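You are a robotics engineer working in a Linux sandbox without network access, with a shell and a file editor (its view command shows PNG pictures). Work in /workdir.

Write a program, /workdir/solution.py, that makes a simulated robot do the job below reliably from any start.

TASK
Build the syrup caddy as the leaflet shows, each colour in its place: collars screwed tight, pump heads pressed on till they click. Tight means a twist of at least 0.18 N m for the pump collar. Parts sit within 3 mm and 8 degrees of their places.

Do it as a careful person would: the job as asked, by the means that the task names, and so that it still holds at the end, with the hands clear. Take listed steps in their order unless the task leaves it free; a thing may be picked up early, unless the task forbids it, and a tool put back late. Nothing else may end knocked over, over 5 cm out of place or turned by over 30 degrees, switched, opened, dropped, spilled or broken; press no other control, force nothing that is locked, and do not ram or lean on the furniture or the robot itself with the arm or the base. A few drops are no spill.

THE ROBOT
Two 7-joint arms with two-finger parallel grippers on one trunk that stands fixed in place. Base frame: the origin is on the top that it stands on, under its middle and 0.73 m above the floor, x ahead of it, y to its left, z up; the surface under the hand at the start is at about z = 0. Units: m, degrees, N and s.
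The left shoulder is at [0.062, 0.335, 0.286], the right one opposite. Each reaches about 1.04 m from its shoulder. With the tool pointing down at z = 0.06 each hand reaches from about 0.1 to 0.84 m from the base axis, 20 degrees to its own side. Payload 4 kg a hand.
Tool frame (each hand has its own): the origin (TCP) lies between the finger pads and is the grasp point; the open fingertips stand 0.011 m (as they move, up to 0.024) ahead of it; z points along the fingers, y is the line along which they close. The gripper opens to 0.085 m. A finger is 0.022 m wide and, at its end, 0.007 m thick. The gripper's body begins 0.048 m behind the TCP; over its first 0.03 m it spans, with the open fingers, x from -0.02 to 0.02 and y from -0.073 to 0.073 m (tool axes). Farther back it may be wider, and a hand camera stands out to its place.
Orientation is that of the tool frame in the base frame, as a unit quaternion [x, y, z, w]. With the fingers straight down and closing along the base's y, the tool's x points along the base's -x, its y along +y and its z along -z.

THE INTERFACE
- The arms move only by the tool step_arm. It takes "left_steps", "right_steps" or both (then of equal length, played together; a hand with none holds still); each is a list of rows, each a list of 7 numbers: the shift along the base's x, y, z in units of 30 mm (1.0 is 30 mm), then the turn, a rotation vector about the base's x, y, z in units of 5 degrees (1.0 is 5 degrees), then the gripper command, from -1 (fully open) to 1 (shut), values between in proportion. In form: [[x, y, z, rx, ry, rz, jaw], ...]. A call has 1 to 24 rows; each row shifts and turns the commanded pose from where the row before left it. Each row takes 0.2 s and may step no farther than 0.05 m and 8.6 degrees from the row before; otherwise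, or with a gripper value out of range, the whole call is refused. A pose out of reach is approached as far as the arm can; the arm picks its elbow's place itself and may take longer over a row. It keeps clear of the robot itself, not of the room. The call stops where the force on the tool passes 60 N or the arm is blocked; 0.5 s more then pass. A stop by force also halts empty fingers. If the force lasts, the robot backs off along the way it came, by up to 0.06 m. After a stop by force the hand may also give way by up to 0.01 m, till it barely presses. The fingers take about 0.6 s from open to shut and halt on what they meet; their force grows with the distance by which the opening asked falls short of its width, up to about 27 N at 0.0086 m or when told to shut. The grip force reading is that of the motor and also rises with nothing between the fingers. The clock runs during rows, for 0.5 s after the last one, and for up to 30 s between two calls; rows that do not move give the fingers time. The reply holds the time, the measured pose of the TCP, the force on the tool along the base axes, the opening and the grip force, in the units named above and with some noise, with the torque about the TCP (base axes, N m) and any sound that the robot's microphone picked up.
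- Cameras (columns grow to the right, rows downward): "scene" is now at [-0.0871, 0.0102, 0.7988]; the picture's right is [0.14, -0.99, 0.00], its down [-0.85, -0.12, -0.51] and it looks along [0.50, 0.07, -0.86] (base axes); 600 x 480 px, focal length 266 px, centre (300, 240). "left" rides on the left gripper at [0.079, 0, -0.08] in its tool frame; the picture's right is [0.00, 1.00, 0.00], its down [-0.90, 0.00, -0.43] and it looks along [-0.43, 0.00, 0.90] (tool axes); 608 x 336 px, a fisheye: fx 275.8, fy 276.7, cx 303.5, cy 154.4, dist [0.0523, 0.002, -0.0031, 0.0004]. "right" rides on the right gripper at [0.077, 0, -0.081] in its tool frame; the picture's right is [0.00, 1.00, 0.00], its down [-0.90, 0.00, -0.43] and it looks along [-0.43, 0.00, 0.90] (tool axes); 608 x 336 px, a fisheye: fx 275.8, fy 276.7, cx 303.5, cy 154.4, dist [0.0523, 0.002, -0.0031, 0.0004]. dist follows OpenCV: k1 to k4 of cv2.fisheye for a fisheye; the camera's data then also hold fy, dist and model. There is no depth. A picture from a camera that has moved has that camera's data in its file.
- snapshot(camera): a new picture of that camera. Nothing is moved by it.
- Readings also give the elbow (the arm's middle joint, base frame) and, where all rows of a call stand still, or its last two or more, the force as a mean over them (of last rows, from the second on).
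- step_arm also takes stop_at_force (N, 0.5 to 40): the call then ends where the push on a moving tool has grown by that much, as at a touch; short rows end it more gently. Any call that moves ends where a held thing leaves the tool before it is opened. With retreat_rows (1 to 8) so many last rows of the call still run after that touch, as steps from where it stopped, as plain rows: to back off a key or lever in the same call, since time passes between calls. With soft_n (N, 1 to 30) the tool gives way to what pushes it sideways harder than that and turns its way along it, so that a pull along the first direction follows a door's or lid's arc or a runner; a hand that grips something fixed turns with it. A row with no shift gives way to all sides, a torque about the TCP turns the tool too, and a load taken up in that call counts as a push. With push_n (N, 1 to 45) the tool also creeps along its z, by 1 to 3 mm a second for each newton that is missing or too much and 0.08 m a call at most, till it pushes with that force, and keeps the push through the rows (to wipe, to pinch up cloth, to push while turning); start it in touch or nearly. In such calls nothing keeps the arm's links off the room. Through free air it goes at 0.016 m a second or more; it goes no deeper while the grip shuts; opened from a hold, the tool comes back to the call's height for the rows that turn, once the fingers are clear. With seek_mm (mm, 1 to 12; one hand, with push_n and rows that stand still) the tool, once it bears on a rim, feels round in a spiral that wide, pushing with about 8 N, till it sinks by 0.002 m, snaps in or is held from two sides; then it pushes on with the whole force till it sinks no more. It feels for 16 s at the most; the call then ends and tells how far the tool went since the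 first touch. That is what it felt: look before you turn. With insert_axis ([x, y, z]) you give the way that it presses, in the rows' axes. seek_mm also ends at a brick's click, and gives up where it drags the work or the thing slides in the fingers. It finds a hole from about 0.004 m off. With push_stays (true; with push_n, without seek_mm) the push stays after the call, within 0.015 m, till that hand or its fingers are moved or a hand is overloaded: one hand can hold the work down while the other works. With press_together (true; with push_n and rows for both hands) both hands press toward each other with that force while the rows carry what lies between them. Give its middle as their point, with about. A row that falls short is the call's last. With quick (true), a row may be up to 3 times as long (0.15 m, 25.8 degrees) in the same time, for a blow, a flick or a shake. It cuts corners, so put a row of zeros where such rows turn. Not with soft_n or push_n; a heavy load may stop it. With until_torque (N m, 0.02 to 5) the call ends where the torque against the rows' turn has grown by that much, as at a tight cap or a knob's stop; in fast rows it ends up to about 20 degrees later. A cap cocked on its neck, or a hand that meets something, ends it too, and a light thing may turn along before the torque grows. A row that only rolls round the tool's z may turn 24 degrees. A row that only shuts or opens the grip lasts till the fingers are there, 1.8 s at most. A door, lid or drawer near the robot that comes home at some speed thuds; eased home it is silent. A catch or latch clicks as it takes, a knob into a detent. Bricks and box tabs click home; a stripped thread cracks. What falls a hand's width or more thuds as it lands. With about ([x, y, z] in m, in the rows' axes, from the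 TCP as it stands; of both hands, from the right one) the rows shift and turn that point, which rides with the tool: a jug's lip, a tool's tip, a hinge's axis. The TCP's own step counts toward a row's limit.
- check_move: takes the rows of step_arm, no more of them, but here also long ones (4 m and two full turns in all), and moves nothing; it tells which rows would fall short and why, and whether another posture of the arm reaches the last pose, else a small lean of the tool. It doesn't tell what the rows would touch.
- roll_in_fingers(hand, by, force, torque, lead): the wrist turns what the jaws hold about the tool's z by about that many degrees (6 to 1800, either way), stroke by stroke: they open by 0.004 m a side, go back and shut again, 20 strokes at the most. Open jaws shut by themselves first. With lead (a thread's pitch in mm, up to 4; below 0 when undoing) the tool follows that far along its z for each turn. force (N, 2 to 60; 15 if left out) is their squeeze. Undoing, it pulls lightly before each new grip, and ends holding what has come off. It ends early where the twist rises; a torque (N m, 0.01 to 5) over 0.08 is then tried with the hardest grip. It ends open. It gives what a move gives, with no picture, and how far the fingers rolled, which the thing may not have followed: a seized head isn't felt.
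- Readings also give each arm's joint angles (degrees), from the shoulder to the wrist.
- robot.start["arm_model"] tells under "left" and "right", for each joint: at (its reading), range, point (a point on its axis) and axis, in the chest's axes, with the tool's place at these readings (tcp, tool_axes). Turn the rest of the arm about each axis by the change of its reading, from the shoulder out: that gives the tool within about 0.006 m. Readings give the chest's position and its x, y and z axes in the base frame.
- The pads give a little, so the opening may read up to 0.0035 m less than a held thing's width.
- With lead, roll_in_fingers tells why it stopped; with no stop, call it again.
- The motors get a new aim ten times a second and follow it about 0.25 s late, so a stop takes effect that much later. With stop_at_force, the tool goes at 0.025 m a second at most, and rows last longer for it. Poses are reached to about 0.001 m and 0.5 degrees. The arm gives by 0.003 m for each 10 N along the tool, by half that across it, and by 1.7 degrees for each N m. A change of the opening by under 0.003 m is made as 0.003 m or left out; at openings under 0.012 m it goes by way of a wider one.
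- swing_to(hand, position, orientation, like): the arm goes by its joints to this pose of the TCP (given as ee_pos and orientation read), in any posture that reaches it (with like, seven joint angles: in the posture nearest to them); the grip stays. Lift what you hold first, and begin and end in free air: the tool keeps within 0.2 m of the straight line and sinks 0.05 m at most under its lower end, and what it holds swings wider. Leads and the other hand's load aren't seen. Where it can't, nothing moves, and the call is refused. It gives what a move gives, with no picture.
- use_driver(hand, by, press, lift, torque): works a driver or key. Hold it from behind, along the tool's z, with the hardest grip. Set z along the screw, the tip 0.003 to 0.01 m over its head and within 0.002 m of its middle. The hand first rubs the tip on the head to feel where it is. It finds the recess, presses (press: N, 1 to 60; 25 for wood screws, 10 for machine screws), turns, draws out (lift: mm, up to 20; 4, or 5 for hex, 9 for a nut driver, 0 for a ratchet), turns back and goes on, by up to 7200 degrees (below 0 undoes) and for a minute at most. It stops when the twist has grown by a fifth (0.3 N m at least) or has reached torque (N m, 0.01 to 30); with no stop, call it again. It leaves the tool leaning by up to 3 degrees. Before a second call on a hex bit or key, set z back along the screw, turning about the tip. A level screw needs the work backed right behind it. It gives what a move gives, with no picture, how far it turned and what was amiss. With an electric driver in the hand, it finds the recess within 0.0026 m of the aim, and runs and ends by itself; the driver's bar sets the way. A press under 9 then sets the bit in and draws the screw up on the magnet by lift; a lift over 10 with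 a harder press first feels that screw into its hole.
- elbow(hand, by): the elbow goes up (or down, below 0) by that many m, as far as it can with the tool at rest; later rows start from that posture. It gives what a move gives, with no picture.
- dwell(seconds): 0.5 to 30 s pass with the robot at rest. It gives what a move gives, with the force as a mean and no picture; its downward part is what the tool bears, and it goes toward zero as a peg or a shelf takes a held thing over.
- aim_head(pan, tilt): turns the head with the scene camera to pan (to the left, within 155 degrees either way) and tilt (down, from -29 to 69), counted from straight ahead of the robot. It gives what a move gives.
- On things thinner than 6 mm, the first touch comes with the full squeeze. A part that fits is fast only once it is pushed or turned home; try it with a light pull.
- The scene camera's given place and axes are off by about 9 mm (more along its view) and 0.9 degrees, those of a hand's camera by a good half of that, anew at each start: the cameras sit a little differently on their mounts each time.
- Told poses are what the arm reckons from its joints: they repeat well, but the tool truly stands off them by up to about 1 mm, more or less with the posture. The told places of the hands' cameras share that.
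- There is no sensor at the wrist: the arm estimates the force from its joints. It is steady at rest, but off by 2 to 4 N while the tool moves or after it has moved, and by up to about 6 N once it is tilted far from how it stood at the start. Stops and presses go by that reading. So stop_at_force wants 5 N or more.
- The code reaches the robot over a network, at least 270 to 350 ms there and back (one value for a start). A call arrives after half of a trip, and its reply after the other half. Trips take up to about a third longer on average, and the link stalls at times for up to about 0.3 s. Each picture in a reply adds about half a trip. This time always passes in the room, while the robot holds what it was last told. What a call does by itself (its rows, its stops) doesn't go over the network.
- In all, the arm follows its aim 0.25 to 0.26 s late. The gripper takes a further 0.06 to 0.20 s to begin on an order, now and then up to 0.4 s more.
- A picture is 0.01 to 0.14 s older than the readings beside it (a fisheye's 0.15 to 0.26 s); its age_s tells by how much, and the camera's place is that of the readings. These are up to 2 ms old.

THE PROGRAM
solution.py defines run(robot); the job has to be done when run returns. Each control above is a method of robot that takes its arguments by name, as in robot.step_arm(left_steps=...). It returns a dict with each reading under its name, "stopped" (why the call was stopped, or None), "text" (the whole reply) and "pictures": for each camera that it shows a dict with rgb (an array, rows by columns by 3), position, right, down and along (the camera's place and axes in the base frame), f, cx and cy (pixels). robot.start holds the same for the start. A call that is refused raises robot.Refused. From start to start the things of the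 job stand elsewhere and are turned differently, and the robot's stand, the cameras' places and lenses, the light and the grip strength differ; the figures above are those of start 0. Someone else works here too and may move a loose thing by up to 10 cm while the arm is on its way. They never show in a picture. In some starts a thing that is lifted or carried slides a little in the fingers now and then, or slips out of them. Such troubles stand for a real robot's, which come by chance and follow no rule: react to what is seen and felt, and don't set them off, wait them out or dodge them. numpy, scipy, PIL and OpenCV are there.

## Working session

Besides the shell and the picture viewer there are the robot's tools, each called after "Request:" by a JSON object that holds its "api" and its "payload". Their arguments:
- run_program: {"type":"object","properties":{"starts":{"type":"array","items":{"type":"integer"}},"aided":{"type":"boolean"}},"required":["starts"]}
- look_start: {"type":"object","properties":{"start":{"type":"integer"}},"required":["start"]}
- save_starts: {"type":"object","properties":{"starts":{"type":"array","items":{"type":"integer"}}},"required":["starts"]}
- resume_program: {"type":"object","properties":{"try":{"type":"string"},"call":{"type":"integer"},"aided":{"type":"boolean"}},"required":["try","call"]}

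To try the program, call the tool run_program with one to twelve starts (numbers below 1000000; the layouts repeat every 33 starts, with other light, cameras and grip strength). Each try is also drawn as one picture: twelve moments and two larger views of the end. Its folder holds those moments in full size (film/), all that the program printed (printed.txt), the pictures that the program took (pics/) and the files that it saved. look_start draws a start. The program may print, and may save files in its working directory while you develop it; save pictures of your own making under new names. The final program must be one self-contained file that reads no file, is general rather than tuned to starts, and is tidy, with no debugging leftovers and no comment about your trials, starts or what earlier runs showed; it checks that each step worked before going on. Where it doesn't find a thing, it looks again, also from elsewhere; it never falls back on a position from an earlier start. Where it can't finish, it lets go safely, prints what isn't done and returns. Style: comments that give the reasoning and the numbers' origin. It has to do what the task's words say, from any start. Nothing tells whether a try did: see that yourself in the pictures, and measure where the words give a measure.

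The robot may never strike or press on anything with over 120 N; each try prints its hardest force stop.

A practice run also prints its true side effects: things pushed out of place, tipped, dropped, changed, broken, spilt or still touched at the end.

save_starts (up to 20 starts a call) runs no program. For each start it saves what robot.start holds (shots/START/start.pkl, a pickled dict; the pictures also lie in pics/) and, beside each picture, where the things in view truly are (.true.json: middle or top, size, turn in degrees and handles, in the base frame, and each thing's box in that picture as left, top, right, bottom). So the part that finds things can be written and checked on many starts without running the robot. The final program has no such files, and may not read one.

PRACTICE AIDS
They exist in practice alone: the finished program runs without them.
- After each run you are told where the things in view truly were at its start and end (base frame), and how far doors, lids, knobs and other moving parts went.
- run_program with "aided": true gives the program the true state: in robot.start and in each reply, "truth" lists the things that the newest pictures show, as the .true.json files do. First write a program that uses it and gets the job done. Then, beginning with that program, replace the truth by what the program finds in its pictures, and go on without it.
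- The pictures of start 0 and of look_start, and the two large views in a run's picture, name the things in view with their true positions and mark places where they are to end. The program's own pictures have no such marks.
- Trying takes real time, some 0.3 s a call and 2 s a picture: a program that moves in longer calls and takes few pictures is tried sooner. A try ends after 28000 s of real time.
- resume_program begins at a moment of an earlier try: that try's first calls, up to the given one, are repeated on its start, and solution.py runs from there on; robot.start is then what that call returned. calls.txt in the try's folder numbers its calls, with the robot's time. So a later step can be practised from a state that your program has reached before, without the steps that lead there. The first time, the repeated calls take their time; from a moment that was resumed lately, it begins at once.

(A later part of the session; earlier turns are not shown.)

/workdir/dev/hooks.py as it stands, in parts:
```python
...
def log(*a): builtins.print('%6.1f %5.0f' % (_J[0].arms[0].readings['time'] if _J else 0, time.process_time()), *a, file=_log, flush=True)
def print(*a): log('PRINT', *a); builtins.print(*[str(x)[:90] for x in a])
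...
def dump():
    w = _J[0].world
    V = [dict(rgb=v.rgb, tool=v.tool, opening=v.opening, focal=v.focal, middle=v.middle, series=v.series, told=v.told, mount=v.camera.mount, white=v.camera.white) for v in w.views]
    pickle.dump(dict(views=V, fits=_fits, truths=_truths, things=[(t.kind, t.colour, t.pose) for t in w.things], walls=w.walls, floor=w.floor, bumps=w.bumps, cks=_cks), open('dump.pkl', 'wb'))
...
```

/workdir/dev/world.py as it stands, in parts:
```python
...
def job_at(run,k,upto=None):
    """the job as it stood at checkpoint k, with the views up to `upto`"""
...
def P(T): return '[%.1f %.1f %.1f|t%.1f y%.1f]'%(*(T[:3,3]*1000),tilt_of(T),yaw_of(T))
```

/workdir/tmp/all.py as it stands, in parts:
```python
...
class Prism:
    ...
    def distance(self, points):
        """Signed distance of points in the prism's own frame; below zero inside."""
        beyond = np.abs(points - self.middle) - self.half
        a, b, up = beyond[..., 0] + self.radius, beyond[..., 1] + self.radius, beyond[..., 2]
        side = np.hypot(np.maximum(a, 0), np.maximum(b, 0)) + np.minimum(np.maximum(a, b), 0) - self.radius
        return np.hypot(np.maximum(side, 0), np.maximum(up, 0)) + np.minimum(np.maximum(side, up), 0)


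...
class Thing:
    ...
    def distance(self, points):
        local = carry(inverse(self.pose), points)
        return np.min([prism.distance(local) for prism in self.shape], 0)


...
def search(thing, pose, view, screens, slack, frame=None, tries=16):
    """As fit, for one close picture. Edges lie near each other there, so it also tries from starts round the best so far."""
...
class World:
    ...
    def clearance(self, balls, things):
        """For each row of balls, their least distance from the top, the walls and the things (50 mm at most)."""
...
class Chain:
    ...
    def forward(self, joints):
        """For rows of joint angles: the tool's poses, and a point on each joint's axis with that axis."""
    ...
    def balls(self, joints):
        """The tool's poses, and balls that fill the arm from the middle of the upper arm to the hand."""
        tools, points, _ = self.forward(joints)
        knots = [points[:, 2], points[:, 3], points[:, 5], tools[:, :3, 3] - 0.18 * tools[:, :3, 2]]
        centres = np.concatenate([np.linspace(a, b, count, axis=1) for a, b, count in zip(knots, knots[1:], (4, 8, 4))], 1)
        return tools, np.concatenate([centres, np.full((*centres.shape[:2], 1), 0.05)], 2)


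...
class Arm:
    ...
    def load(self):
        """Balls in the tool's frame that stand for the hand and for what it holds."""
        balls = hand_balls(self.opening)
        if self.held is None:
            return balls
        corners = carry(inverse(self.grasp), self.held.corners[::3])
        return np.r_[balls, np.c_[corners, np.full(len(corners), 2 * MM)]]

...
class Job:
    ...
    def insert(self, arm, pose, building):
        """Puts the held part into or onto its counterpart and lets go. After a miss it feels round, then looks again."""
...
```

Request:
{"api": "run_program", "payload": {"starts": [132,133,134,135,136,137,138,139,140,141,142,143], "aided": true}}

```text
start 132: the program ran to its end; ended at 1276 s after 421 calls; force stops 0; side effects: none; picture: runs/019_start132/film.png
truly, at the start (base frame, m): syrup caddy middle [0.337, 0.064, 0.023], turned -99.0 degrees; lime pump bottle middle [0.422, 0.333, 0.062], turned 111.0 degrees; syrup pump middle [0.255, -0.149, 0.078], turned -88.0 degrees; lime name plate middle [0.346, -0.265, 0.027], turned -88.0 degrees; mango pump bottle middle [0.35, 0.461, 0.062], turned 137.0 degrees; syrup pump middle [0.341, -0.146, 0.078], turned -88.0 degrees; mango name plate middle [0.432, -0.262, 0.027], turned -88.0 degrees; ginger pump bottle middle [0.333, 0.299, 0.062], turned -53.0 degrees; syrup pump middle [0.427, -0.143, 0.078], turned -88.0 degrees; ginger name plate middle [0.26, -0.268, 0.027], turned -88.0 degrees; pump collar middle [0.184, 0.306, 0.02], turned 113.0 degrees; pump head middle [0.486, -0.367, 0.012], turned -99.0 degrees; pump collar middle [0.454, -0.008, 0.011], turned -146.0 degrees; pump head middle [0.276, -0.359, 0.012], turned 76.0 degrees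; pump collar middle [0.453, 0.127, 0.011], turned -112.0 degrees; pump head middle [0.343, -0.203, 0.021], turned -88.0 degrees
truly, at the end (base frame, m): syrup caddy middle [0.337, 0.064, 0.023], turned -99.0 degrees; lime pump bottle middle [0.367, 0.148, 0.066], turned 81.0 degrees; syrup pump middle [0.353, 0.061, 0.092], turned -25.0 degrees; lime name plate middle [0.311, 0.157, 0.031], turned 81.0 degrees; mango pump bottle middle [0.353, 0.061, 0.066], turned 81.0 degrees; syrup pump middle [0.339, -0.026, 0.092], turned -115.0 degrees; mango name plate middle [0.298, 0.07, 0.031], turned 81.0 degrees; ginger pump bottle middle [0.34, -0.026, 0.066], turned -99.0 degrees; syrup pump middle [0.367, 0.148, 0.092], turned -33.0 degrees; ginger name plate middle [0.284, -0.017, 0.031], turned 80.0 degrees; pump collar middle [0.367, 0.148, 0.116], turned 41.0 degrees; pump head middle [0.354, 0.15, 0.162], turned -99.0 degrees; pump collar middle [0.353, 0.061, 0.116], turned -140.0 degrees; pump head middle [0.34, 0.063, 0.162], turned -99.0 degrees; pump collar middle [0.34, -0.026, 0.116], turned -112.0 degrees; pump head middle [0.326, -0.024, 0.162], turned -101.0 degrees
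The caddy is built.

start 133: the program ran to its end; ended at 1525 s after 496 calls; force stops 0; side effects: none; picture: runs/019_start133/film.png
truly, at the start (base frame, m): syrup caddy middle [0.38, -0.05, 0.023], turned -90.0 degrees; lime pump bottle middle [0.487, 0.086, 0.053], turned -148.0 degrees; syrup pump middle [0.289, -0.261, 0.078], turned -92.0 degrees; lime name plate middle [0.37, -0.383, 0.027], turned -92.0 degrees; mango pump bottle middle [0.558, 0.357, 0.026], turned 96.0 degrees; syrup pump middle [0.375, -0.264, 0.078], turned -92.0 degrees; mango name plate middle [0.456, -0.386, 0.027], turned -92.0 degrees; ginger pump bottle middle [0.168, 0.224, 0.026], turned 101.0 degrees; syrup pump middle [0.461, -0.267, 0.078], turned -92.0 degrees; ginger name plate middle [0.284, -0.38, 0.027], turned -92.0 degrees; pump collar middle [0.219, 0.023, 0.011], turned 45.0 degrees; pump head middle [0.498, -0.09, 0.012], turned 153.0 degrees; pump collar middle [0.355, 0.144, 0.016], turned -32.0 degrees; pump head middle [0.612, -0.308, 0.012], turned 13.0 degrees; pump collar middle [0.431, 0.309, 0.02], turned -174.0 degrees; pump head middle [0.372, -0.321, 0.021], turned -92.0 degrees
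truly, at the end (base frame, m): syrup caddy middle [0.38, -0.05, 0.023], turned -90.0 degrees; lime pump bottle middle [0.397, 0.038, 0.066], turned 180.0 degrees; syrup pump middle [0.397, -0.138, 0.092], turned -33.0 degrees; lime name plate middle [0.341, 0.038, 0.031], turned 90.0 degrees; mango pump bottle middle [0.396, -0.05, 0.066], turned 0.0 degrees; syrup pump middle [0.396, -0.05, 0.092], turned -64.0 degrees; mango name plate middle [0.34, -0.049, 0.031], turned 90.0 degrees; ginger pump bottle middle [0.396, -0.138, 0.066], turned 0.0 degrees; syrup pump middle [0.396, 0.038, 0.092], turned -75.0 degrees; ginger name plate middle [0.34, -0.137, 0.031], turned 90.0 degrees; pump collar middle [0.396, -0.138, 0.116], turned -29.0 degrees; pump head middle [0.383, 0.039, 0.162], turned -91.0 degrees; pump collar middle [0.396, -0.05, 0.116], turned -16.0 degrees; pump head middle [0.383, -0.05, 0.162], turned -89.0 degrees; pump collar middle [0.397, 0.038, 0.116], turned 101.0 degrees; pump head middle [0.384, -0.138, 0.162], turned -89.0 degrees
The caddy is built.

start 134: the program ran to its end; ended at 1335 s after 437 calls; force stops 0; side effects: none; picture: runs/019_start134/film.png
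truly, at the start (base frame, m): syrup caddy middle [0.38, -0.05, 0.023], turned -90.0 degrees; lime pump bottle middle [0.389, 0.392, 0.053], turned -154.0 degrees; syrup pump middle [0.298, -0.261, 0.078], turned -86.0 degrees; lime name plate middle [0.392, -0.374, 0.027], turned -86.0 degrees; mango pump bottle middle [0.619, 0.272, 0.053], turned -91.0 degrees; syrup pump middle [0.384, -0.255, 0.078], turned -86.0 degrees; mango name plate middle [0.478, -0.368, 0.027], turned -86.0 degrees; ginger pump bottle middle [0.486, 0.076, 0.053], turned -13.0 degrees; syrup pump middle [0.47, -0.249, 0.078], turned -86.0 degrees; ginger name plate middle [0.306, -0.38, 0.027], turned -86.0 degrees; pump collar middle [0.269, 0.04, 0.011], turned 62.0 degrees; pump head middle [0.265, -0.449, 0.012], turned -174.0 degrees; pump collar middle [0.366, 0.144, 0.02], turned -149.0 degrees; pump head middle [0.562, -0.349, 0.012], turned 170.0 degrees; pump collar middle [0.42, 0.307, 0.02], turned 16.0 degrees; pump head middle [0.387, -0.312, 0.021], turned -86.0 degrees
truly, at the end (base frame, m): syrup caddy middle [0.38, -0.05, 0.023], turned -90.0 degrees; lime pump bottle middle [0.396, 0.039, 0.066], turned -180.0 degrees; syrup pump middle [0.396, -0.138, 0.092], turned -87.0 degrees; lime name plate middle [0.34, 0.038, 0.031], turned 90.0 degrees; mango pump bottle middle [0.396, -0.05, 0.066], turned -180.0 degrees; syrup pump middle [0.396, 0.039, 0.092], turned -26.0 degrees; mango name plate middle [0.339, -0.05, 0.031], turned 90.0 degrees; ginger pump bottle middle [0.396, -0.138, 0.066], turned 0.0 degrees; syrup pump middle [0.396, -0.05, 0.092], turned -50.0 degrees; ginger name plate middle [0.34, -0.138, 0.031], turned 90.0 degrees; pump collar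 middle [0.396, -0.138, 0.116], turned 155.0 degrees; pump head middle [0.383, 0.039, 0.162], turned -90.0 degrees; pump collar middle [0.396, -0.05, 0.116], turned -148.0 degrees; pump head middle [0.383, -0.051, 0.162], turned -90.0 degrees; pump collar middle [0.396, 0.039, 0.116], turned -136.0 degrees; pump head middle [0.383, -0.138, 0.162], turned -90.0 degrees
The caddy is built.

start 135: the program ran to its end; ended at 1385 s after 455 calls; force stops 0; side effects: none; picture: runs/019_start135/film.png
truly, at the start (base frame, m): syrup caddy middle [0.354, 0.02, 0.023], turned -105.0 degrees; lime pump bottle middle [0.238, 0.435, 0.053], turned -179.0 degrees; syrup pump middle [0.254, -0.215, 0.078], turned -90.0 degrees; lime name plate middle [0.34, -0.334, 0.027], turned -90.0 degrees; mango pump bottle middle [0.438, 0.417, 0.062], turned 32.0 degrees; syrup pump middle [0.34, -0.215, 0.078], turned -90.0 degrees; mango name plate middle [0.426, -0.334, 0.027], turned -90.0 degrees; ginger pump bottle middle [0.349, 0.398, 0.062], turned -10.0 degrees; syrup pump middle [0.426, -0.215, 0.078], turned -90.0 degrees; ginger name plate middle [0.254, -0.334, 0.027], turned -90.0 degrees; pump collar middle [0.286, 0.228, 0.02], turned -168.0 degrees; pump head middle [0.495, -0.393, 0.012], turned 75.0 degrees; pump collar middle [0.428, 0.327, 0.02], turned -77.0 degrees; pump head middle [0.108, -0.175, 0.012], turned 66.0 degrees; pump collar middle [0.627, 0.269, 0.011], turned -77.0 degrees; pump head middle [0.339, -0.272, 0.021], turned -90.0 degrees
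truly, at the end (base frame, m): syrup caddy middle [0.354, 0.02, 0.023], turned -105.0 degrees; lime pump bottle middle [0.392, 0.101, 0.066], turned 75.0 degrees; lime name plate middle [0.338, 0.116, 0.031], turned 75.0 degrees; mango pump bottle middle [0.369, 0.015, 0.066], turned -15.0 degrees; syrup pump middle [0.37, 0.015, 0.092], turned -47.0 degrees; mango name plate middle [0.315, 0.03, 0.031], turned 75.0 degrees; ginger pump bottle middle [0.347, -0.07, 0.066], turned -15.0 degrees; syrup pump middle [0.392, 0.102, 0.092], turned -33.0 degrees; ginger name plate middle [0.293, -0.055, 0.031], turned 75.0 degrees; pump collar middle [0.369, 0.015, 0.116], turned 90.0 degrees; pump head middle [0.38, 0.106, 0.162], turned -107.0 degrees; pump collar middle [0.392, 0.101, 0.116], turned -39.0 degrees; pump head middle [0.357, 0.019, 0.162], turned -107.0 degrees; pump collar middle [0.347, -0.07, 0.116], turned -101.0 degrees; pump head middle [0.335, -0.067, 0.162], turned -103.0 degrees
The caddy is built.

start 136: the program ran to its end; ended at 2533 s after 851 calls; force stops 0; side effects: none; picture: runs/019_start136/film.png
truly, at the start (base frame, m): syrup caddy middle [0.352, -0.049, 0.023], turned -86.0 degrees; lime pump bottle middle [0.411, 0.202, 0.062], turned -157.0 degrees; syrup pump middle [0.258, -0.255, 0.078], turned -92.0 degrees; lime name plate middle [0.341, -0.377, 0.027], turned -92.0 degrees; mango pump bottle middle [0.386, 0.386, 0.053], turned -62.0 degrees; syrup pump middle [0.344, -0.258, 0.078], turned -92.0 degrees; mango name plate middle [0.427, -0.379, 0.027], turned -92.0 degrees; ginger pump bottle middle [0.178, 0.321, 0.059], turned -50.0 degrees; syrup pump middle [0.43, -0.26, 0.078],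 turned -92.0 degrees; ginger name plate middle [0.255, -0.374, 0.027], turned -92.0 degrees; pump collar middle [0.235, -0.021, 0.011], turned 1.0 degrees; pump head middle [0.172, -0.44, 0.012], turned -140.0 degrees; pump collar middle [0.222, 0.4, 0.011], turned 73.0 degrees; pump head middle [0.319, -0.465, 0.012], turned 176.0 degrees; pump collar middle [0.51, 0.289, 0.011], turned 128.0 degrees; pump head middle [0.342, -0.315, 0.021], turned -92.0 degrees
truly, at the end (base frame, m): syrup caddy middle [0.35, -0.05, 0.023], turned -85.0 degrees; lime pump bottle middle [0.359, 0.039, 0.066], turned -175.0 degrees; syrup pump middle [0.367, -0.049, 0.092], turned -23.0 degrees; lime name plate middle [0.303, 0.034, 0.031], turned 95.0 degrees; mango pump bottle middle [0.367, -0.049, 0.066], turned -85.0 degrees; mango name plate middle [0.31, -0.053, 0.031], turned 94.0 degrees; ginger pump bottle middle [0.374, -0.137, 0.066], turned 5.0 degrees; syrup pump middle [0.359, 0.039, 0.092], turned -28.0 degrees; ginger name plate middle [0.318, -0.141, 0.031], turned 94.0 degrees; pump collar middle [0.374, -0.137, 0.116], turned -24.0 degrees; pump head middle [0.346, 0.038, 0.162], turned -87.0 degrees; pump collar middle [0.367, -0.049, 0.116], turned 69.0 degrees; pump head middle [0.354, -0.05, 0.162], turned -84.0 degrees; pump collar middle [0.359, 0.039, 0.116], turned 86.0 degrees; pump head middle [0.36, -0.139, 0.162], turned -85.0 degrees
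Trying again: the ginger bottle slipped out of the fingers.
Trying again: the white pump doesn't go in.
Trying again: the black collar slipped out of the fingers.
Trying again: the black collar slipped out of the fingers.
Trying again: swing_to was refused: it found no way there; nothing moved.
Trying again: the left arm was stopped: stopped (left hand): the arm was blocked (upper ar
Trying again: the ginger head doesn't go in.
Trying again: the right hand was stopped: stopped in row 19 (right hand): the force on the
Trying again: the right hand was stopped: stopped in row 19 (right hand): the force on the
Trying again: the left arm was stopped: stopped (left hand): the arm was blocked (upper ar
The caddy is built.

start 137: the program ran to its end; ended at 1310 s after 430 calls; force stops 0; side effects: none; picture: runs/019_start137/film.png
truly, at the start (base frame, m): syrup caddy middle [0.369, -0.009, 0.023], turned -90.0 degrees; lime pump bottle middle [0.215, 0.39, 0.053], turned 107.0 degrees; syrup pump middle [0.304, -0.215, 0.078], turned -90.0 degrees; lime name plate middle [0.39, -0.334, 0.027], turned -90.0 degrees; mango pump bottle middle [0.416, 0.418, 0.058], turned -49.0 degrees; syrup pump middle [0.39, -0.215, 0.078], turned -90.0 degrees; mango name plate middle [0.476, -0.334, 0.027], turned -90.0 degrees; ginger pump bottle middle [0.354, 0.215, 0.062], turned 67.0 degrees; syrup pump middle [0.476, -0.215, 0.078], turned -90.0 degrees; ginger name plate middle [0.304, -0.334, 0.027], turned -90.0 degrees; pump collar middle [0.254, 0.274, 0.018], turned 153.0 degrees; pump head middle [0.572, -0.294, 0.012], turned -32.0 degrees; pump collar middle [0.483, 0.114, 0.011], turned 110.0 degrees; pump head middle [0.101, -0.184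, 0.012], turned 45.0 degrees; pump collar middle [0.433, 0.179, 0.016], turned -106.0 degrees; pump head middle [0.389, -0.272, 0.021], turned -90.0 degrees
truly, at the end (base frame, m): syrup caddy middle [0.369, -0.009, 0.023], turned -91.0 degrees; lime pump bottle middle [0.387, 0.08, 0.066], turned -1.0 degrees; syrup pump middle [0.385, -0.096, 0.092], turned -101.0 degrees; lime name plate middle [0.33, 0.08, 0.031], turned 89.0 degrees; mango pump bottle middle [0.386, -0.009, 0.066], turned -91.0 degrees; syrup pump middle [0.387, 0.079, 0.092], turned -31.0 degrees; mango name plate middle [0.329, -0.008, 0.031], turned 90.0 degrees; ginger pump bottle middle [0.385, -0.096, 0.066], turned 89.0 degrees; syrup pump middle [0.386, -0.008, 0.092], turned -92.0 degrees; ginger name plate middle [0.329, -0.096, 0.031], turned 89.0 degrees; pump collar middle [0.386, -0.009, 0.116], turned -85.0 degrees; pump head middle [0.374, 0.079, 0.162], turned -89.0 degrees; pump collar middle [0.387, 0.08, 0.116], turned 106.0 degrees; pump head middle [0.373, -0.008, 0.162], turned -93.0 degrees; pump collar middle [0.385, -0.096, 0.116], turned -72.0 degrees; pump head middle [0.372, -0.096, 0.162], turned -91.0 degrees
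The caddy is built.

start 138: the program ran to its end; ended at 1384 s after 441 calls; force stops 0; side effects: none; picture: runs/019_start138/film.png
truly, at the start (base frame, m): syrup caddy middle [0.372, 0.006, 0.023], turned -98.0 degrees; lime pump bottle middle [0.601, 0.283, 0.053], turned -12.0 degrees; syrup pump middle [0.304, -0.215, 0.078], turned -90.0 degrees; lime name plate middle [0.39, -0.334, 0.027], turned -90.0 degrees; mango pump bottle middle [0.474, 0.285, 0.062], turned 113.0 degrees; syrup pump middle [0.39, -0.215, 0.078], turned -90.0 degrees; mango name plate middle [0.476, -0.334, 0.027], turned -90.0 degrees; ginger pump bottle middle [0.457, 0.442, 0.026], turned 90.0 degrees; syrup pump middle [0.476, -0.215, 0.078], turned -90.0 degrees; ginger name plate middle [0.304, -0.334, 0.027], turned -90.0 degrees; pump collar middle [0.195, -0.031, 0.011], turned -116.0 degrees; pump head middle [0.392, -0.418, 0.012], turned -27.0 degrees; pump collar middle [0.509, 0.208, 0.02], turned -104.0 degrees; pump head middle [0.588, -0.351, 0.012], turned 148.0 degrees; pump collar middle [0.175, 0.309, 0.011], turned -97.0 degrees; pump head middle [0.389, -0.272, 0.021], turned -90.0 degrees
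truly, at the end (base frame, m): syrup caddy middle [0.372, 0.006, 0.023], turned -98.0 degrees; lime pump bottle middle [0.399, 0.091, 0.066], turned -7.0 degrees; syrup pump middle [0.376, -0.083, 0.092], turned -98.0 degrees; lime name plate middle [0.344, 0.099, 0.031], turned 82.0 degrees; mango pump bottle middle [0.388, 0.004, 0.066], turned 82.0 degrees; syrup pump middle [0.388, 0.004, 0.092], turned -40.0 degrees; mango name plate middle [0.332, 0.012, 0.031], turned 82.0 degrees; ginger pump bottle middle [0.377, -0.083, 0.066], turned -98.0 degrees; syrup pump middle [0.4, 0.091, 0.092], turned -21.0 degrees; ginger name plate middle [0.321, -0.075, 0.031], turned 82.0 degrees; pump collar middle [0.377, -0.083, 0.116], turned -122.0 degrees; pump head middle [0.387, 0.093, 0.162], turned -96.0 degrees; pump collar middle [0.388, 0.004, 0.116], turned 176.0 degrees; pump head middle [0.375, 0.006, 0.162], turned -97.0 degrees; pump collar middle [0.399, 0.091, 0.116], turned -48.0 degrees; pump head middle [0.363, -0.081, 0.162], turned -97.0 degrees
The caddy is built.

start 139: the program ran to its end; ended at 1406 s after 452 calls; force stops 0; side effects: none; picture: runs/019_start139/film.png
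truly, at the start (base frame, m): syrup caddy middle [0.382, 0.003, 0.023], turned -94.0 degrees; lime pump bottle middle [0.407, 0.368, 0.062], turned -1.0 degrees; syrup pump middle [0.304, -0.215, 0.078], turned -90.0 degrees; lime name plate middle [0.39, -0.334, 0.027], turned -90.0 degrees; mango pump bottle middle [0.528, 0.434, 0.026], turned -117.0 degrees; syrup pump middle [0.39, -0.215, 0.078], turned -90.0 degrees; mango name plate middle [0.476, -0.334, 0.027], turned -90.0 degrees; ginger pump bottle middle [0.497, 0.106, 0.053], turned -165.0 degrees; syrup pump middle [0.476, -0.215, 0.078], turned -90.0 degrees; ginger name plate middle [0.304, -0.334, 0.027], turned -90.0 degrees; pump collar middle [0.208, 0.071, 0.011], turned 88.0 degrees; pump head middle [0.629, -0.31, 0.012], turned 77.0 degrees; pump collar middle [0.563, 0.301, 0.011], turned -2.0 degrees; pump head middle [0.199, -0.17, 0.012], turned 114.0 degrees; pump collar middle [0.338, 0.411, 0.011], turned 79.0 degrees; pump head middle [0.389, -0.272, 0.021], turned -90.0 degrees
truly, at the end (base frame, m): syrup caddy middle [0.381, 0.003, 0.023], turned -94.0 degrees; lime pump bottle middle [0.404, 0.09, 0.066], turned -4.0 degrees; lime name plate middle [0.348, 0.094, 0.031], turned 85.0 degrees; mango pump bottle middle [0.397, 0.001, 0.066], turned 86.0 degrees; syrup pump middle [0.397, 0.001, 0.092], turned -81.0 degrees; mango name plate middle [0.341, 0.006, 0.031], turned 86.0 degrees; ginger pump bottle middle [0.391, -0.085, 0.066], turned 176.0 degrees; syrup pump middle [0.404, 0.09, 0.092], turned -62.0 degrees; ginger name plate middle [0.335, -0.081, 0.031], turned 85.0 degrees; pump collar middle [0.391, -0.085, 0.116], turned 6.0 degrees; pump head middle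 [0.391, 0.091, 0.162], turned -94.0 degrees; pump collar middle [0.404, 0.09, 0.116], turned -96.0 degrees; pump head middle [0.384, 0.002, 0.162], turned -93.0 degrees; pump collar middle [0.397, 0.001, 0.116], turned -19.0 degrees; pump head middle [0.378, -0.083, 0.162], turned -96.0 degrees
The caddy is built.

start 140: the program ran to its end; ended at 1427 s after 468 calls; force stops 0; side effects: none; picture: runs/019_start140/film.png
truly, at the start (base frame, m): syrup caddy middle [0.32, 0.059, 0.023], turned -88.0 degrees; lime pump bottle middle [0.542, 0.378, 0.053], turned -113.0 degrees; syrup pump middle [0.264, -0.149, 0.078], turned -90.0 degrees; lime name plate middle [0.349, -0.269, 0.027], turned -90.0 degrees; mango pump bottle middle [0.364, 0.388, 0.062], turned -151.0 degrees; syrup pump middle [0.35, -0.15, 0.078], turned -90.0 degrees; mango name plate middle [0.435, -0.269, 0.027], turned -90.0 degrees; ginger pump bottle middle [0.324, 0.493, 0.057], turned 101.0 degrees; syrup pump middle [0.436, -0.15, 0.078], turned -90.0 degrees; ginger name plate middle [0.263, -0.268, 0.027], turned -90.0 degrees; pump collar middle [0.217, 0.286, 0.02], turned -140.0 degrees; pump head middle [0.434, 0.009, 0.012], turned -95.0 degrees; pump collar middle [0.212, 0.463, 0.017], turned -37.0 degrees; pump head middle [0.233, -0.35, 0.012], turned 119.0 degrees; pump collar middle [0.376, 0.3, 0.02], turned 103.0 degrees; pump head middle [0.349, -0.207, 0.021], turned -90.0 degrees
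truly, at the end (base frame, m): syrup caddy middle [0.32, 0.059, 0.023], turned -88.0 degrees; lime pump bottle middle [0.334, 0.147, 0.066], turned -178.0 degrees; syrup pump middle [0.336, 0.059, 0.092], turned -97.0 degrees; lime name plate middle [0.277, 0.146, 0.031], turned 92.0 degrees; mango pump bottle middle [0.336, 0.059, 0.066], turned 92.0 degrees; mango name plate middle [0.28, 0.058, 0.031], turned 91.0 degrees; ginger pump bottle middle [0.339, -0.029, 0.066], turned 2.0 degrees; syrup pump middle [0.334, 0.147, 0.092], turned -71.0 degrees; ginger name plate middle [0.283, -0.03, 0.031], turned 92.0 degrees; pump collar middle [0.336, 0.059, 0.116], turned -150.0 degrees; pump head middle [0.321, 0.147, 0.162], turned -89.0 degrees; pump collar middle [0.334, 0.147, 0.116], turned -124.0 degrees; pump head middle [0.323, 0.058, 0.162], turned -89.0 degrees; pump collar middle [0.339, -0.029, 0.116], turned -32.0 degrees; pump head middle [0.326, -0.029, 0.162], turned -90.0 degrees
Trying again: no way was found to get the black collar to its place.
Trying again: the caddy isn't where it was.
The caddy is built.

start 141: the program ran to its end; ended at 1520 s after 478 calls; force stops 0; side effects: none; picture: runs/019_start141/film.png
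truly, at the start (base frame, m): syrup caddy middle [0.37, 0.028, 0.023], turned -92.0 degrees; lime pump bottle middle [0.355, 0.44, 0.057], turned 108.0 degrees; syrup pump middle [0.304, -0.215, 0.078], turned -90.0 degrees; lime name plate middle [0.39, -0.334, 0.027], turned -90.0 degrees; mango pump bottle middle [0.462, 0.45, 0.057], turned -124.0 degrees; syrup pump middle [0.39, -0.215, 0.078], turned -90.0 degrees; mango name plate middle [0.476, -0.334, 0.027], turned -90.0 degrees; ginger pump bottle middle [0.188, 0.384, 0.053], turned 43.0 degrees; syrup pump middle [0.476, -0.215, 0.078], turned -90.0 degrees; ginger name plate middle [0.304, -0.334, 0.027], turned -90.0 degrees; pump collar middle [0.316, 0.227, 0.02], turned 51.0 degrees; pump head middle [0.209, -0.187, 0.012], turned 85.0 degrees; pump collar middle [0.507, 0.288, 0.017], turned -124.0 degrees; pump head middle [0.593, -0.312, 0.012], turned -34.0 degrees; pump collar middle [0.494, 0.123, 0.011], turned -89.0 degrees; pump head middle [0.389, -0.272, 0.021], turned -90.0 degrees
truly, at the end (base frame, m): syrup caddy middle [0.37, 0.028, 0.023], turned -92.0 degrees; lime pump bottle middle [0.389, 0.115, 0.066], turned 88.0 degrees; syrup pump middle [0.384, -0.06, 0.092], turned -95.0 degrees; lime name plate middle [0.333, 0.118, 0.031], turned 88.0 degrees; mango pump bottle middle [0.386, 0.028, 0.066], turned -91.0 degrees; syrup pump middle [0.389, 0.115, 0.092], turned -80.0 degrees; mango name plate middle [0.33, 0.029, 0.031], turned 88.0 degrees; ginger pump bottle middle [0.383, -0.06, 0.066], turned 88.0 degrees; syrup pump middle [0.386, 0.027, 0.092], turned -78.0 degrees; ginger name plate middle [0.327, -0.058, 0.031], turned 88.0 degrees; pump collar middle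 [0.383, -0.06, 0.116], turned 34.0 degrees; pump head middle [0.376, 0.115, 0.162], turned -94.0 degrees; pump collar middle [0.389, 0.115, 0.116], turned -42.0 degrees; pump head middle [0.373, 0.028, 0.162], turned -92.0 degrees; pump collar middle [0.386, 0.028, 0.116], turned -161.0 degrees; pump head middle [0.371, -0.059, 0.162], turned -93.0 degrees
The caddy is built.

start 142: the program ran to its end; ended at 1449 s after 459 calls; force stops 0; side effects: none; picture: runs/019_start142/film.png
truly, at the start (base frame, m): syrup caddy middle [0.38, 0.02, 0.023], turned -80.0 degrees; lime pump bottle middle [0.189, 0.423, 0.053], turned 156.0 degrees; syrup pump middle [0.293, -0.191, 0.078], turned -92.0 degrees; lime name plate middle [0.374, -0.314, 0.027], turned -92.0 degrees; mango pump bottle middle [0.473, 0.428, 0.053], turned -58.0 degrees; syrup pump middle [0.379, -0.195, 0.078], turned -92.0 degrees; mango name plate middle [0.459, -0.317, 0.027], turned -92.0 degrees; ginger pump bottle middle [0.595, 0.288, 0.026], turned 98.0 degrees; syrup pump middle [0.465, -0.198, 0.078], turned -92.0 degrees; ginger name plate middle [0.288, -0.31, 0.027], turned -92.0 degrees; pump collar middle [0.205, 0.272, 0.011], turned 73.0 degrees; pump head middle [0.601, -0.377, 0.012], turned 40.0 degrees; pump collar middle [0.262, 0.354, 0.02], turned 94.0 degrees; pump head middle [0.583, -0.252, 0.012], turned 4.0 degrees; pump collar middle [0.292, 0.442, 0.011], turned 65.0 degrees; pump head middle [0.375, -0.252, 0.021], turned -92.0 degrees
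truly, at the end (base frame, m): syrup caddy middle [0.38, 0.02, 0.023], turned -80.0 degrees; lime pump bottle middle [0.379, 0.109, 0.066], turned -169.0 degrees; syrup pump middle [0.412, -0.064, 0.092], turned -87.0 degrees; lime name plate middle [0.325, 0.099, 0.031], turned 100.0 degrees; mango pump bottle middle [0.396, 0.023, 0.066], turned -80.0 degrees; syrup pump middle [0.379, 0.11, 0.092], turned -96.0 degrees; mango name plate middle [0.34, 0.012, 0.031], turned 100.0 degrees; ginger pump bottle middle [0.412, -0.064, 0.066], turned -170.0 degrees; syrup pump middle [0.395, 0.023, 0.092], turned -66.0 degrees; ginger name plate middle [0.356, -0.074, 0.031], turned 100.0 degrees; pump collar middle [0.412, -0.064, 0.116], turned 53.0 degrees; pump head middle [0.366, 0.107, 0.162], turned -79.0 degrees; pump collar middle [0.379, 0.109, 0.116], turned 73.0 degrees; pump head middle [0.382, 0.021, 0.162], turned -80.0 degrees; pump collar middle [0.396, 0.023, 0.116], turned 29.0 degrees; pump head middle [0.399, -0.066, 0.162], turned -80.0 degrees
Trying again: no way was found to get the ginger bottle to its place.
Trying again: no way was found to get the ginger bottle to its place.
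Trying again: swing_to was refused: it found no way there; nothing moved.
The caddy is built.

start 143: the program ran to its end; ended at 1438 s after 469 calls; force stops 0; side effects: none; picture: runs/019_start143/film.png
truly, at the start (base frame, m): syrup caddy middle [0.324, 0.039, 0.023], turned -92.0 degrees; lime pump bottle middle [0.206, 0.496, 0.026], turned 145.0 degrees; syrup pump middle [0.254, -0.165, 0.078], turned -90.0 degrees; lime name plate middle [0.34, -0.284, 0.027], turned -90.0 degrees; mango pump bottle middle [0.508, 0.448, 0.026], turned 22.0 degrees; syrup pump middle [0.34, -0.165, 0.078], turned -90.0 degrees; mango name plate middle [0.426, -0.284, 0.027], turned -90.0 degrees; ginger pump bottle middle [0.15, 0.453, 0.057], turned 87.0 degrees; syrup pump middle [0.426, -0.165, 0.078], turned -90.0 degrees; ginger name plate middle [0.254, -0.284, 0.027], turned -90.0 degrees; pump collar middle [0.264, 0.23, 0.015], turned 120.0 degrees; pump head middle [0.423, -0.032, 0.012], turned -156.0 degrees; pump collar middle [0.347, 0.24, 0.016], turned 69.0 degrees; pump head middle [0.192, -0.108, 0.012], turned 171.0 degrees; pump collar middle [0.426, 0.151, 0.011], turned -26.0 degrees; pump head middle [0.339, -0.222, 0.021], turned -90.0 degrees
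truly, at the end (base frame, m): syrup caddy middle [0.324, 0.039, 0.023], turned -92.0 degrees; lime pump bottle middle [0.344, 0.127, 0.066], turned -2.0 degrees; syrup pump middle [0.343, 0.127, 0.092], turned -4.0 degrees; lime name plate middle [0.287, 0.128, 0.031], turned 88.0 degrees; mango pump bottle middle [0.341, 0.038, 0.066], turned -2.0 degrees; syrup pump middle [0.338, -0.049, 0.092], turned -48.0 degrees; mango name plate middle [0.285, 0.04, 0.031], turned 88.0 degrees; ginger pump bottle middle [0.338, -0.05, 0.066], turned 178.0 degrees; syrup pump middle [0.341, 0.038, 0.092], turned -83.0 degrees; ginger name plate middle [0.282, -0.048, 0.031], turned 88.0 degrees; pump collar middle [0.341, 0.038, 0.116], turned 118.0 degrees; pump head middle [0.331, 0.128, 0.162], turned -94.0 degrees; pump collar middle [0.338, -0.05, 0.116], turned 72.0 degrees; pump head middle [0.328, 0.038, 0.162], turned -90.0 degrees; pump collar middle [0.344, 0.127, 0.116], turned 54.0 degrees; pump head middle [0.325, -0.049, 0.162], turned -92.0 degrees
The caddy is built.
```

```bash
cd /workdir; grep -n "PRINT" runs/019_start136/log.txt | cut -c1-330; grep -l "blocked" runs/*/log.txt
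```

```text
82: 231.9    87 PRINT Trying again: the ginger bottle slipped out of the fingers.
287: 584.2   151 PRINT Trying again: the white pump doesn't go in.
601:1249.6   199 PRINT Trying again: the black collar slipped out of the fingers.
632:1318.3   208 PRINT Trying again: the black collar slipped out of the fingers.
675:1394.7   215 PRINT Trying again: swing_to was refused: it found no way there; nothing moved.
694:1420.9   217 PRINT Trying again: the left arm was stopped: stopped (left hand): the arm was blocked (upper arm on something outside); the commanded pose is now the measured one.
863:1758.9   237 PRINT Trying again: the ginger head doesn't go in.
982:1945.0   258 PRINT Trying again: the right hand was stopped: stopped in row 19 (right hand): the force on the tool changed by as much as was asked; the commanded pose now lies on the row's line, as far along as the tool got.
999:1967.6   260 PRINT Trying again: the right hand was stopped: stopped in row 19 (right hand): the force on the tool changed by as much as was asked; the commanded pose now lies on the row's line, as far along as the tool got.
1054:2075.2   278 PRINT Trying again: the left arm was stopped: stopped (left hand): the arm was blocked (upper arm on something outside); the commanded pose is now the measured one.
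1359:2524.6   303 PRINT The caddy is built.
runs/013_start3/log.txt
runs/019_start136/log.txt
```

```bash
cd /workdir && grep -n -B9 "PRINT Trying again: the left arm was stopped" runs/019_start136/log.txt | grep -v " fit \| ! \|PRINT" | cut -c1-230
```

```text
685-1407.0   217    453 swing_to l {} [350.2 309.6 660.0|t145.2 y0.0] F [1.3, 0.7, -4.3] w 0.0504 q [7, -15, -1, 60, 4, 100, -6] 
686-1412.4   217    454 swing_to l {} [377.6 177.6 359.9|t135.1 y102.3] F [-0.1, 1.6, 0.0] w 0.0504 q [-3, 19, 2, 90, -35, 100, -85] 
687-1412.4   217    455 swing_to l {} [377.6 177.6 359.9|t135.1 y102.3] F [-0.1, 1.6, 0.0] w 0.0504 q [-3, 19, 2, 90, -35, 100, -85] 
688-1415.7   217    456 swing_to l {} [356.7 109.2 360.2|t104.2 y151.1] F [3.0, 3.2, -2.0] w 0.0504 q [-5, 29, 2, 104, -56, 103, -121] 
689-1415.7   217    457 swing_to l {} [356.7 109.2 360.2|t104.2 y151.1] F [3.0, 3.2, -2.0] w 0.0504 q [-5, 29, 2, 104, -56, 103, -121] 
690-1418.3   217    458 swing_to l {} [311.4 62.1 374.4|t90.1 y154.0] F [1.9, 3.2, -2.9] w 0.0504 q [0, 32, 2, 117, -66, 105, -143] 
691-1420.9   217    459 swing_to l {} [363.2 90.0 351.2|t82.6 y158.9] F [0.7, 4.3, -4.2] w 0.0504 q [-4, 40, 7, 120, -72, 109, -152] stopped (left hand): the arm was blocked (upper arm on something outside); the commanded pose is 
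--
1045-2067.2   277    666 swing_to r {} [365.8 -13.7 364.0|t98.5 y17.7] F [-1.0, 3.5, -5.8] w 0.0216 q [2, 26, -1, 119, -78, 88, 92] 
1047-2067.2   278     search lime head v181 [360.5 -0.3 360.3|t86.3 y176.7] -> [359.2 0.9 360.1|t85.5 y176.3] share 0.72
1049-2067.2   278 = measure_held (right) -> v181 [360.1 -0.0 360.9|t86.1 y176.4] ERR[-0.8 -0.9  0.7] true t86 y-14.0 inhand [-2.9 -1.0 14.8|t20.5 y-117.5]
1050-2069.4   278    668 step_arm l {'left_steps': 1} [350.4 310.1 660.1|t145.2 y-0.3] F [-0.7, -0.2, -1.9] w 0.0424 q [9, -15, 0, 60, 5, 100, -6] 
1051-2075.2   278    669 swing_to l {} [366.3 102.1 371.3|t94.8 y-0.1] F [0.0, 0.6, -3.5] w 0.0424 q [-9, 26, 5, 123, -71, 98, 9] stopped (left hand): the arm was blocked (upper arm on something outside); the commanded pose is now
```

```bash
cd /workdir && grep -B2 -m1 "blocked" runs/013_start3/log.txt | cut -c1-260; cat > tmp/a.py <<'E'
import sys; sys.path.insert(0,'/workdir/dev')
from world import *
j,D=job_at('019_start136',0,18); W=j.world; print(W.walls,P(W.leaflet.pose))
for q in ([-4,40,7,120,-72,109,-152],[-9,26,5,123,-71,98,9],[0,32,2,117,-66,105,-143]):
    t,pts,_=j.arms[0].chain.forward(np.radians([q])); print((pts[0]*1000).round()[[1,3,4,5,6]].tolist(),P(t[0]))
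for d in sorted(glob.glob('/workdir/runs/019_*')):
    D=pickle.load(open(d+'/dump.pkl','rb')); print(d[-3:],np.round(D['walls'],3),end=' ')
E
OMP_NUM_THREADS=1 python3 tmp/a.py; ls runs/019_start136/film; sed -n 660,676p runs/019_start136/log.txt | grep -v " fit " | cut -c1-200
```

```text
 752.0   141    277 swing_to l {} [349.9 309.8 659.8|t145.1 y-0.2] F [2.4, -0.3, -0.1] w 0.0281 q [7, -15, -1, 60, 4, 100, -6] 
 755.4   141    278 swing_to r {} [205.2 -642.5 192.0|t150.1 y0.2] F [1.2, 2.3, 0.7] w 0.068 q [-45, 27, 1, 103, 22, 73, 36] 
 758.2   141    280 swing_to r {} [152.0 -712.2 192.3|t151.3 y-59.3] F [0.5, 1.3, -0.4] w 0.068 q [-71, 38, 1, 81, 6, 89, 11] stopped (right hand): the arm was blocked (forearm on something outside); the commanded pose is now the measured one
(np.float64(0.7049999999999997), np.float64(0.44500000000000084)) [493.8 -50.4 0.0|t30.1 y-90.1]
[[60.0, 335.0, 286.0], [330.0, 354.0, 608.0], [400.0, 375.0, 412.0], [435.0, 388.0, 313.0], [396.0, 227.0, 336.0]] [362.8 90.1 354.5|t82.3 y159.0]
[[59.0, 335.0, 286.0], [242.0, 364.0, 664.0], [346.0, 390.0, 485.0], [399.0, 406.0, 395.0], [379.0, 240.0, 381.0]] [361.8 99.5 369.0|t94.8 y-0.8]
[[60.0, 335.0, 286.0], [283.0, 335.0, 643.0], [391.0, 335.0, 464.0], [445.0, 338.0, 373.0], [371.0, 188.0, 374.0]] [308.1 61.0 374.2|t89.8 y153.6]
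132 [0.705 0.545] 133 [0.755 0.445] 134 [0.76  0.445] 135 [0.705 0.495] 136 [0.705 0.445] 137 [0.755 0.495] 138 [0.755 0.495] 139 [0.76  0.495] 140 [0.705 0.55 ] 141 [0.76 0.5 ] 142 [0.76  0.495] 143 [0.71 0.55] 00_0s.png
01_42s.png
02_141s.png
03_223s.png
04_380s.png
05_532s.png
06_826s.png
07_1248s.png
08_1537s.png
09_1820s.png
10_2252s.png
11_2533s.png
1382.0   215    438 swing_to r {} [365.2 -8.6 367.6|t112.0 y21.7] F [1.4, 2.2, -3.1] w 0.0352 q [7, 15, 1, 117, -73, 77, 75] 
1382.0   215     search black collar v133 [360.2 0.1 359.9|t99.1 y128.7] -> [359.6 1.4 360.7|t99.0 y124.7] share 0.66
1382.0   215 = measure_held (right) -> v133 [360.3 0.8 360.9|t98.8 y128.6] ERR[-1.9  0.1 -1.7] true t99 y-17.0 inhand [-4.5 -0.1 11.8|t21.3 y-62.3]
1383.8   215    440 step_arm l {'left_steps': 1} [350.1 309.8 660.2|t145.0 y-0.3] F [-0.5, -0.5, -3.6] w 0.0504 q [9, -15, 0, 60, 5, 100, -6] 
1383.8   215    441 swing_to l {} [350.1 309.8 660.2|t145.0 y-0.3] F [-0.5, -0.5, -3.6] w 0.0504 q [9, -15, 0, 60, 5, 100, -6] 
1388.5   215    442 swing_to l {} [315.6 176.5 410.3|t140.1 y79.5] F [0.0, 1.3, -1.2] w 0.0504 q [1, 6, 5, 95, -34, 102, -72] 
1388.5   215    443 swing_to l {} [315.6 176.5 410.3|t140.1 y79.5] F [0.0, 1.3, -1.2] w 0.0504 q [1, 6, 5, 95, -34, 102, -72] 
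1391.8   215    444 swing_to l {} [319.8 89.5 354.7|t104.8 y143.6] F [0.5, 1.9, -0.6] w 0.0504 q [-1, 28, 2, 108, -56, 102, -106] 
1391.8   215    445 swing_to l {} [319.8 89.5 354.7|t104.8 y143.6] F [0.5, 1.9, -0.6] w 0.0504 q [-1, 28, 2, 108, -56, 102, -106] 
1391.8   215    446 swing_to l {} [319.8 89.5 354.7|t104.8 y143.6] F [0.5, 1.9, -0.6] w 0.0504 q [-1, 28, 2, 108, -56, 102, -106] 
1394.7   215    447 swing_to l {} [378.0 100.2 369.3|t93.8 y166.6] F [1.5, 2.3, -2.2] w 0.0504 q [-9, 31, 1, 114, -68, 101, -127] 
1394.7   215    448 swing_to l {} [378.0 100.2 369.3|t93.8 y166.6] F [1.5, 2.3, -2.2] w 0.0504 q [-9, 31, 1, 114, -68, 101, -127] 
1394.7   215 ! hand_over (right G(0, 0, 0)) swing_to was refused: it found no way there; nothing moved
1394.7   215 ! build_in (black collar) swing_to was refused: it found no way there; nothing moved
1394.7   215 PRINT Trying again: swing_to was refused: it found no way there; nothing moved.
1394.7   215 > build_in (black collar)
```

View /workdir/runs/019_start136/film.png

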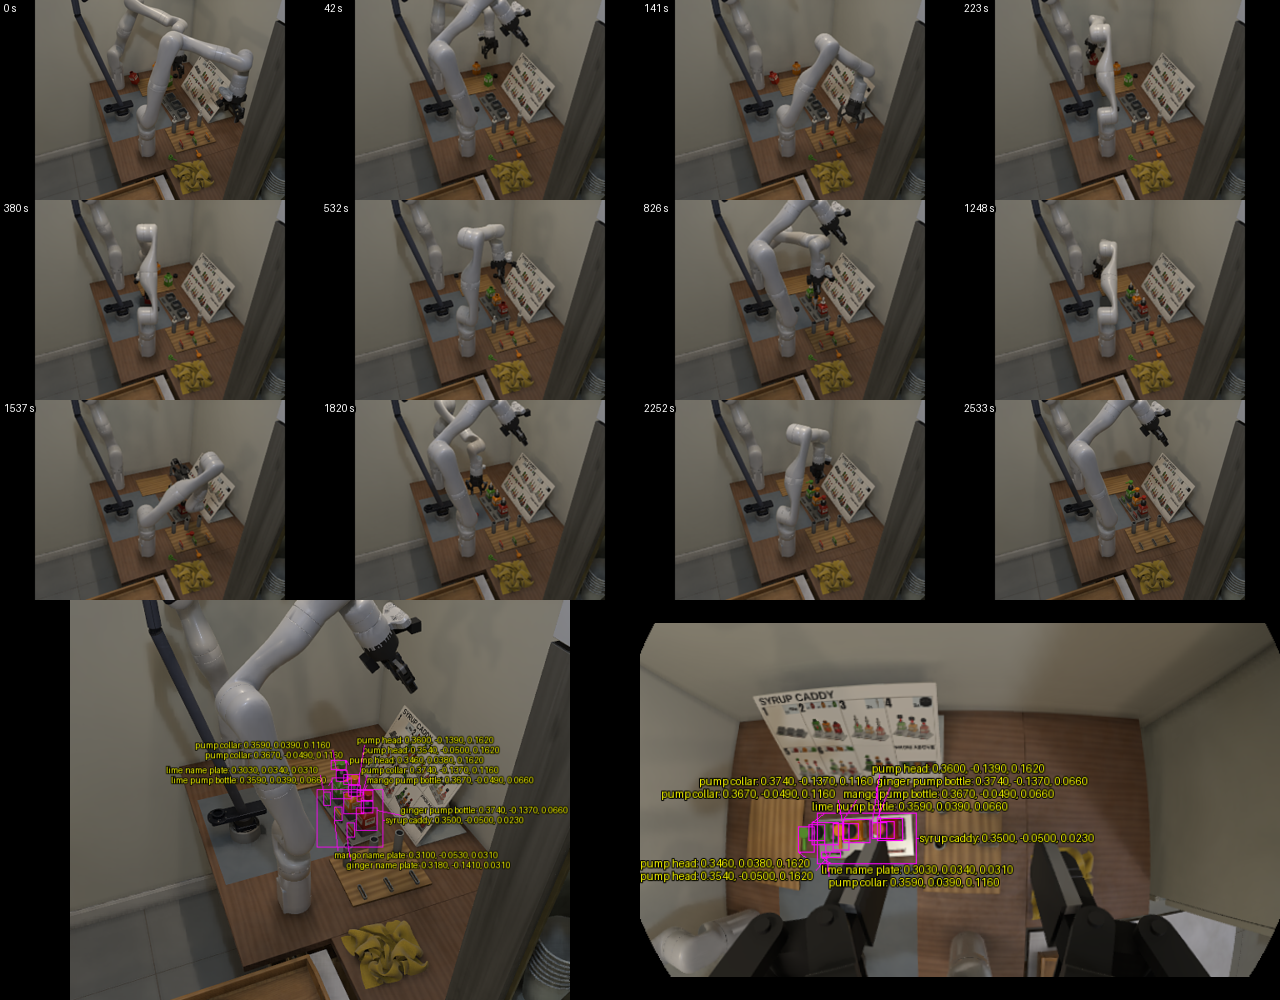

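```bash
cd /workdir && cat > dev/near.py <<'E'
"""least clearance of the logged postures (arm links; hand) from walls and leaflet"""
import sys,re; sys.path.insert(0,'/workdir/dev')
from world import *
for d in sorted(sum((glob.glob('/workdir/runs/%s_*'%a) for a in sys.argv[1:]),[])):
    try: j,D=job_at(d[14:],0,18)
    except Exception: continue
    W=j.world; worst=[]
    for h,arm in zip('lr',j.arms):
        L=[(l.split()[0],eval(re.search(r' q (\[.*?\])',l).group(1))) for l in open(d+'/log.txt') if re.search(r'(swing_to|step_arm|roll_in_fingers) %s '%h,l)]
        q=np.radians([x for _,x in L]); _,links=arm.chain.balls(q)
        for nm,th in (('wall',[]),('leaf',[W.leaflet])):
            g=np.array([W.clearance(links[:,k:k+1],th) for k in range(links.shape[1])]) if th else np.minimum(W.walls[0]-links[...,0],W.walls[1]-links[...,1]).T-.05
            if th: g=W.leaflet.distance(links[...,:3]).T-.05
            k,i=np.unravel_index(g.argmin(),g.shape)
            if g.min()<.014: worst.append('%s %s %.0fmm ball%d t%s'%(h,nm,1000*g.min(),k,L[i][0]))
    if worst: print(d[14:],'; '.join(worst))
E
OMP_NUM_THREADS=1 python3 dev/near.py 016 017 018 019
```

```text
017_start69 l leaf 12mm ball15 t495.4
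017_start70 l wall 1mm ball11 t1090.2
018_start41 l wall 11mm ball11 t915.7
019_start136 l wall -16mm ball11 t2087.9
019_start142 l wall 4mm ball11 t339.9
```

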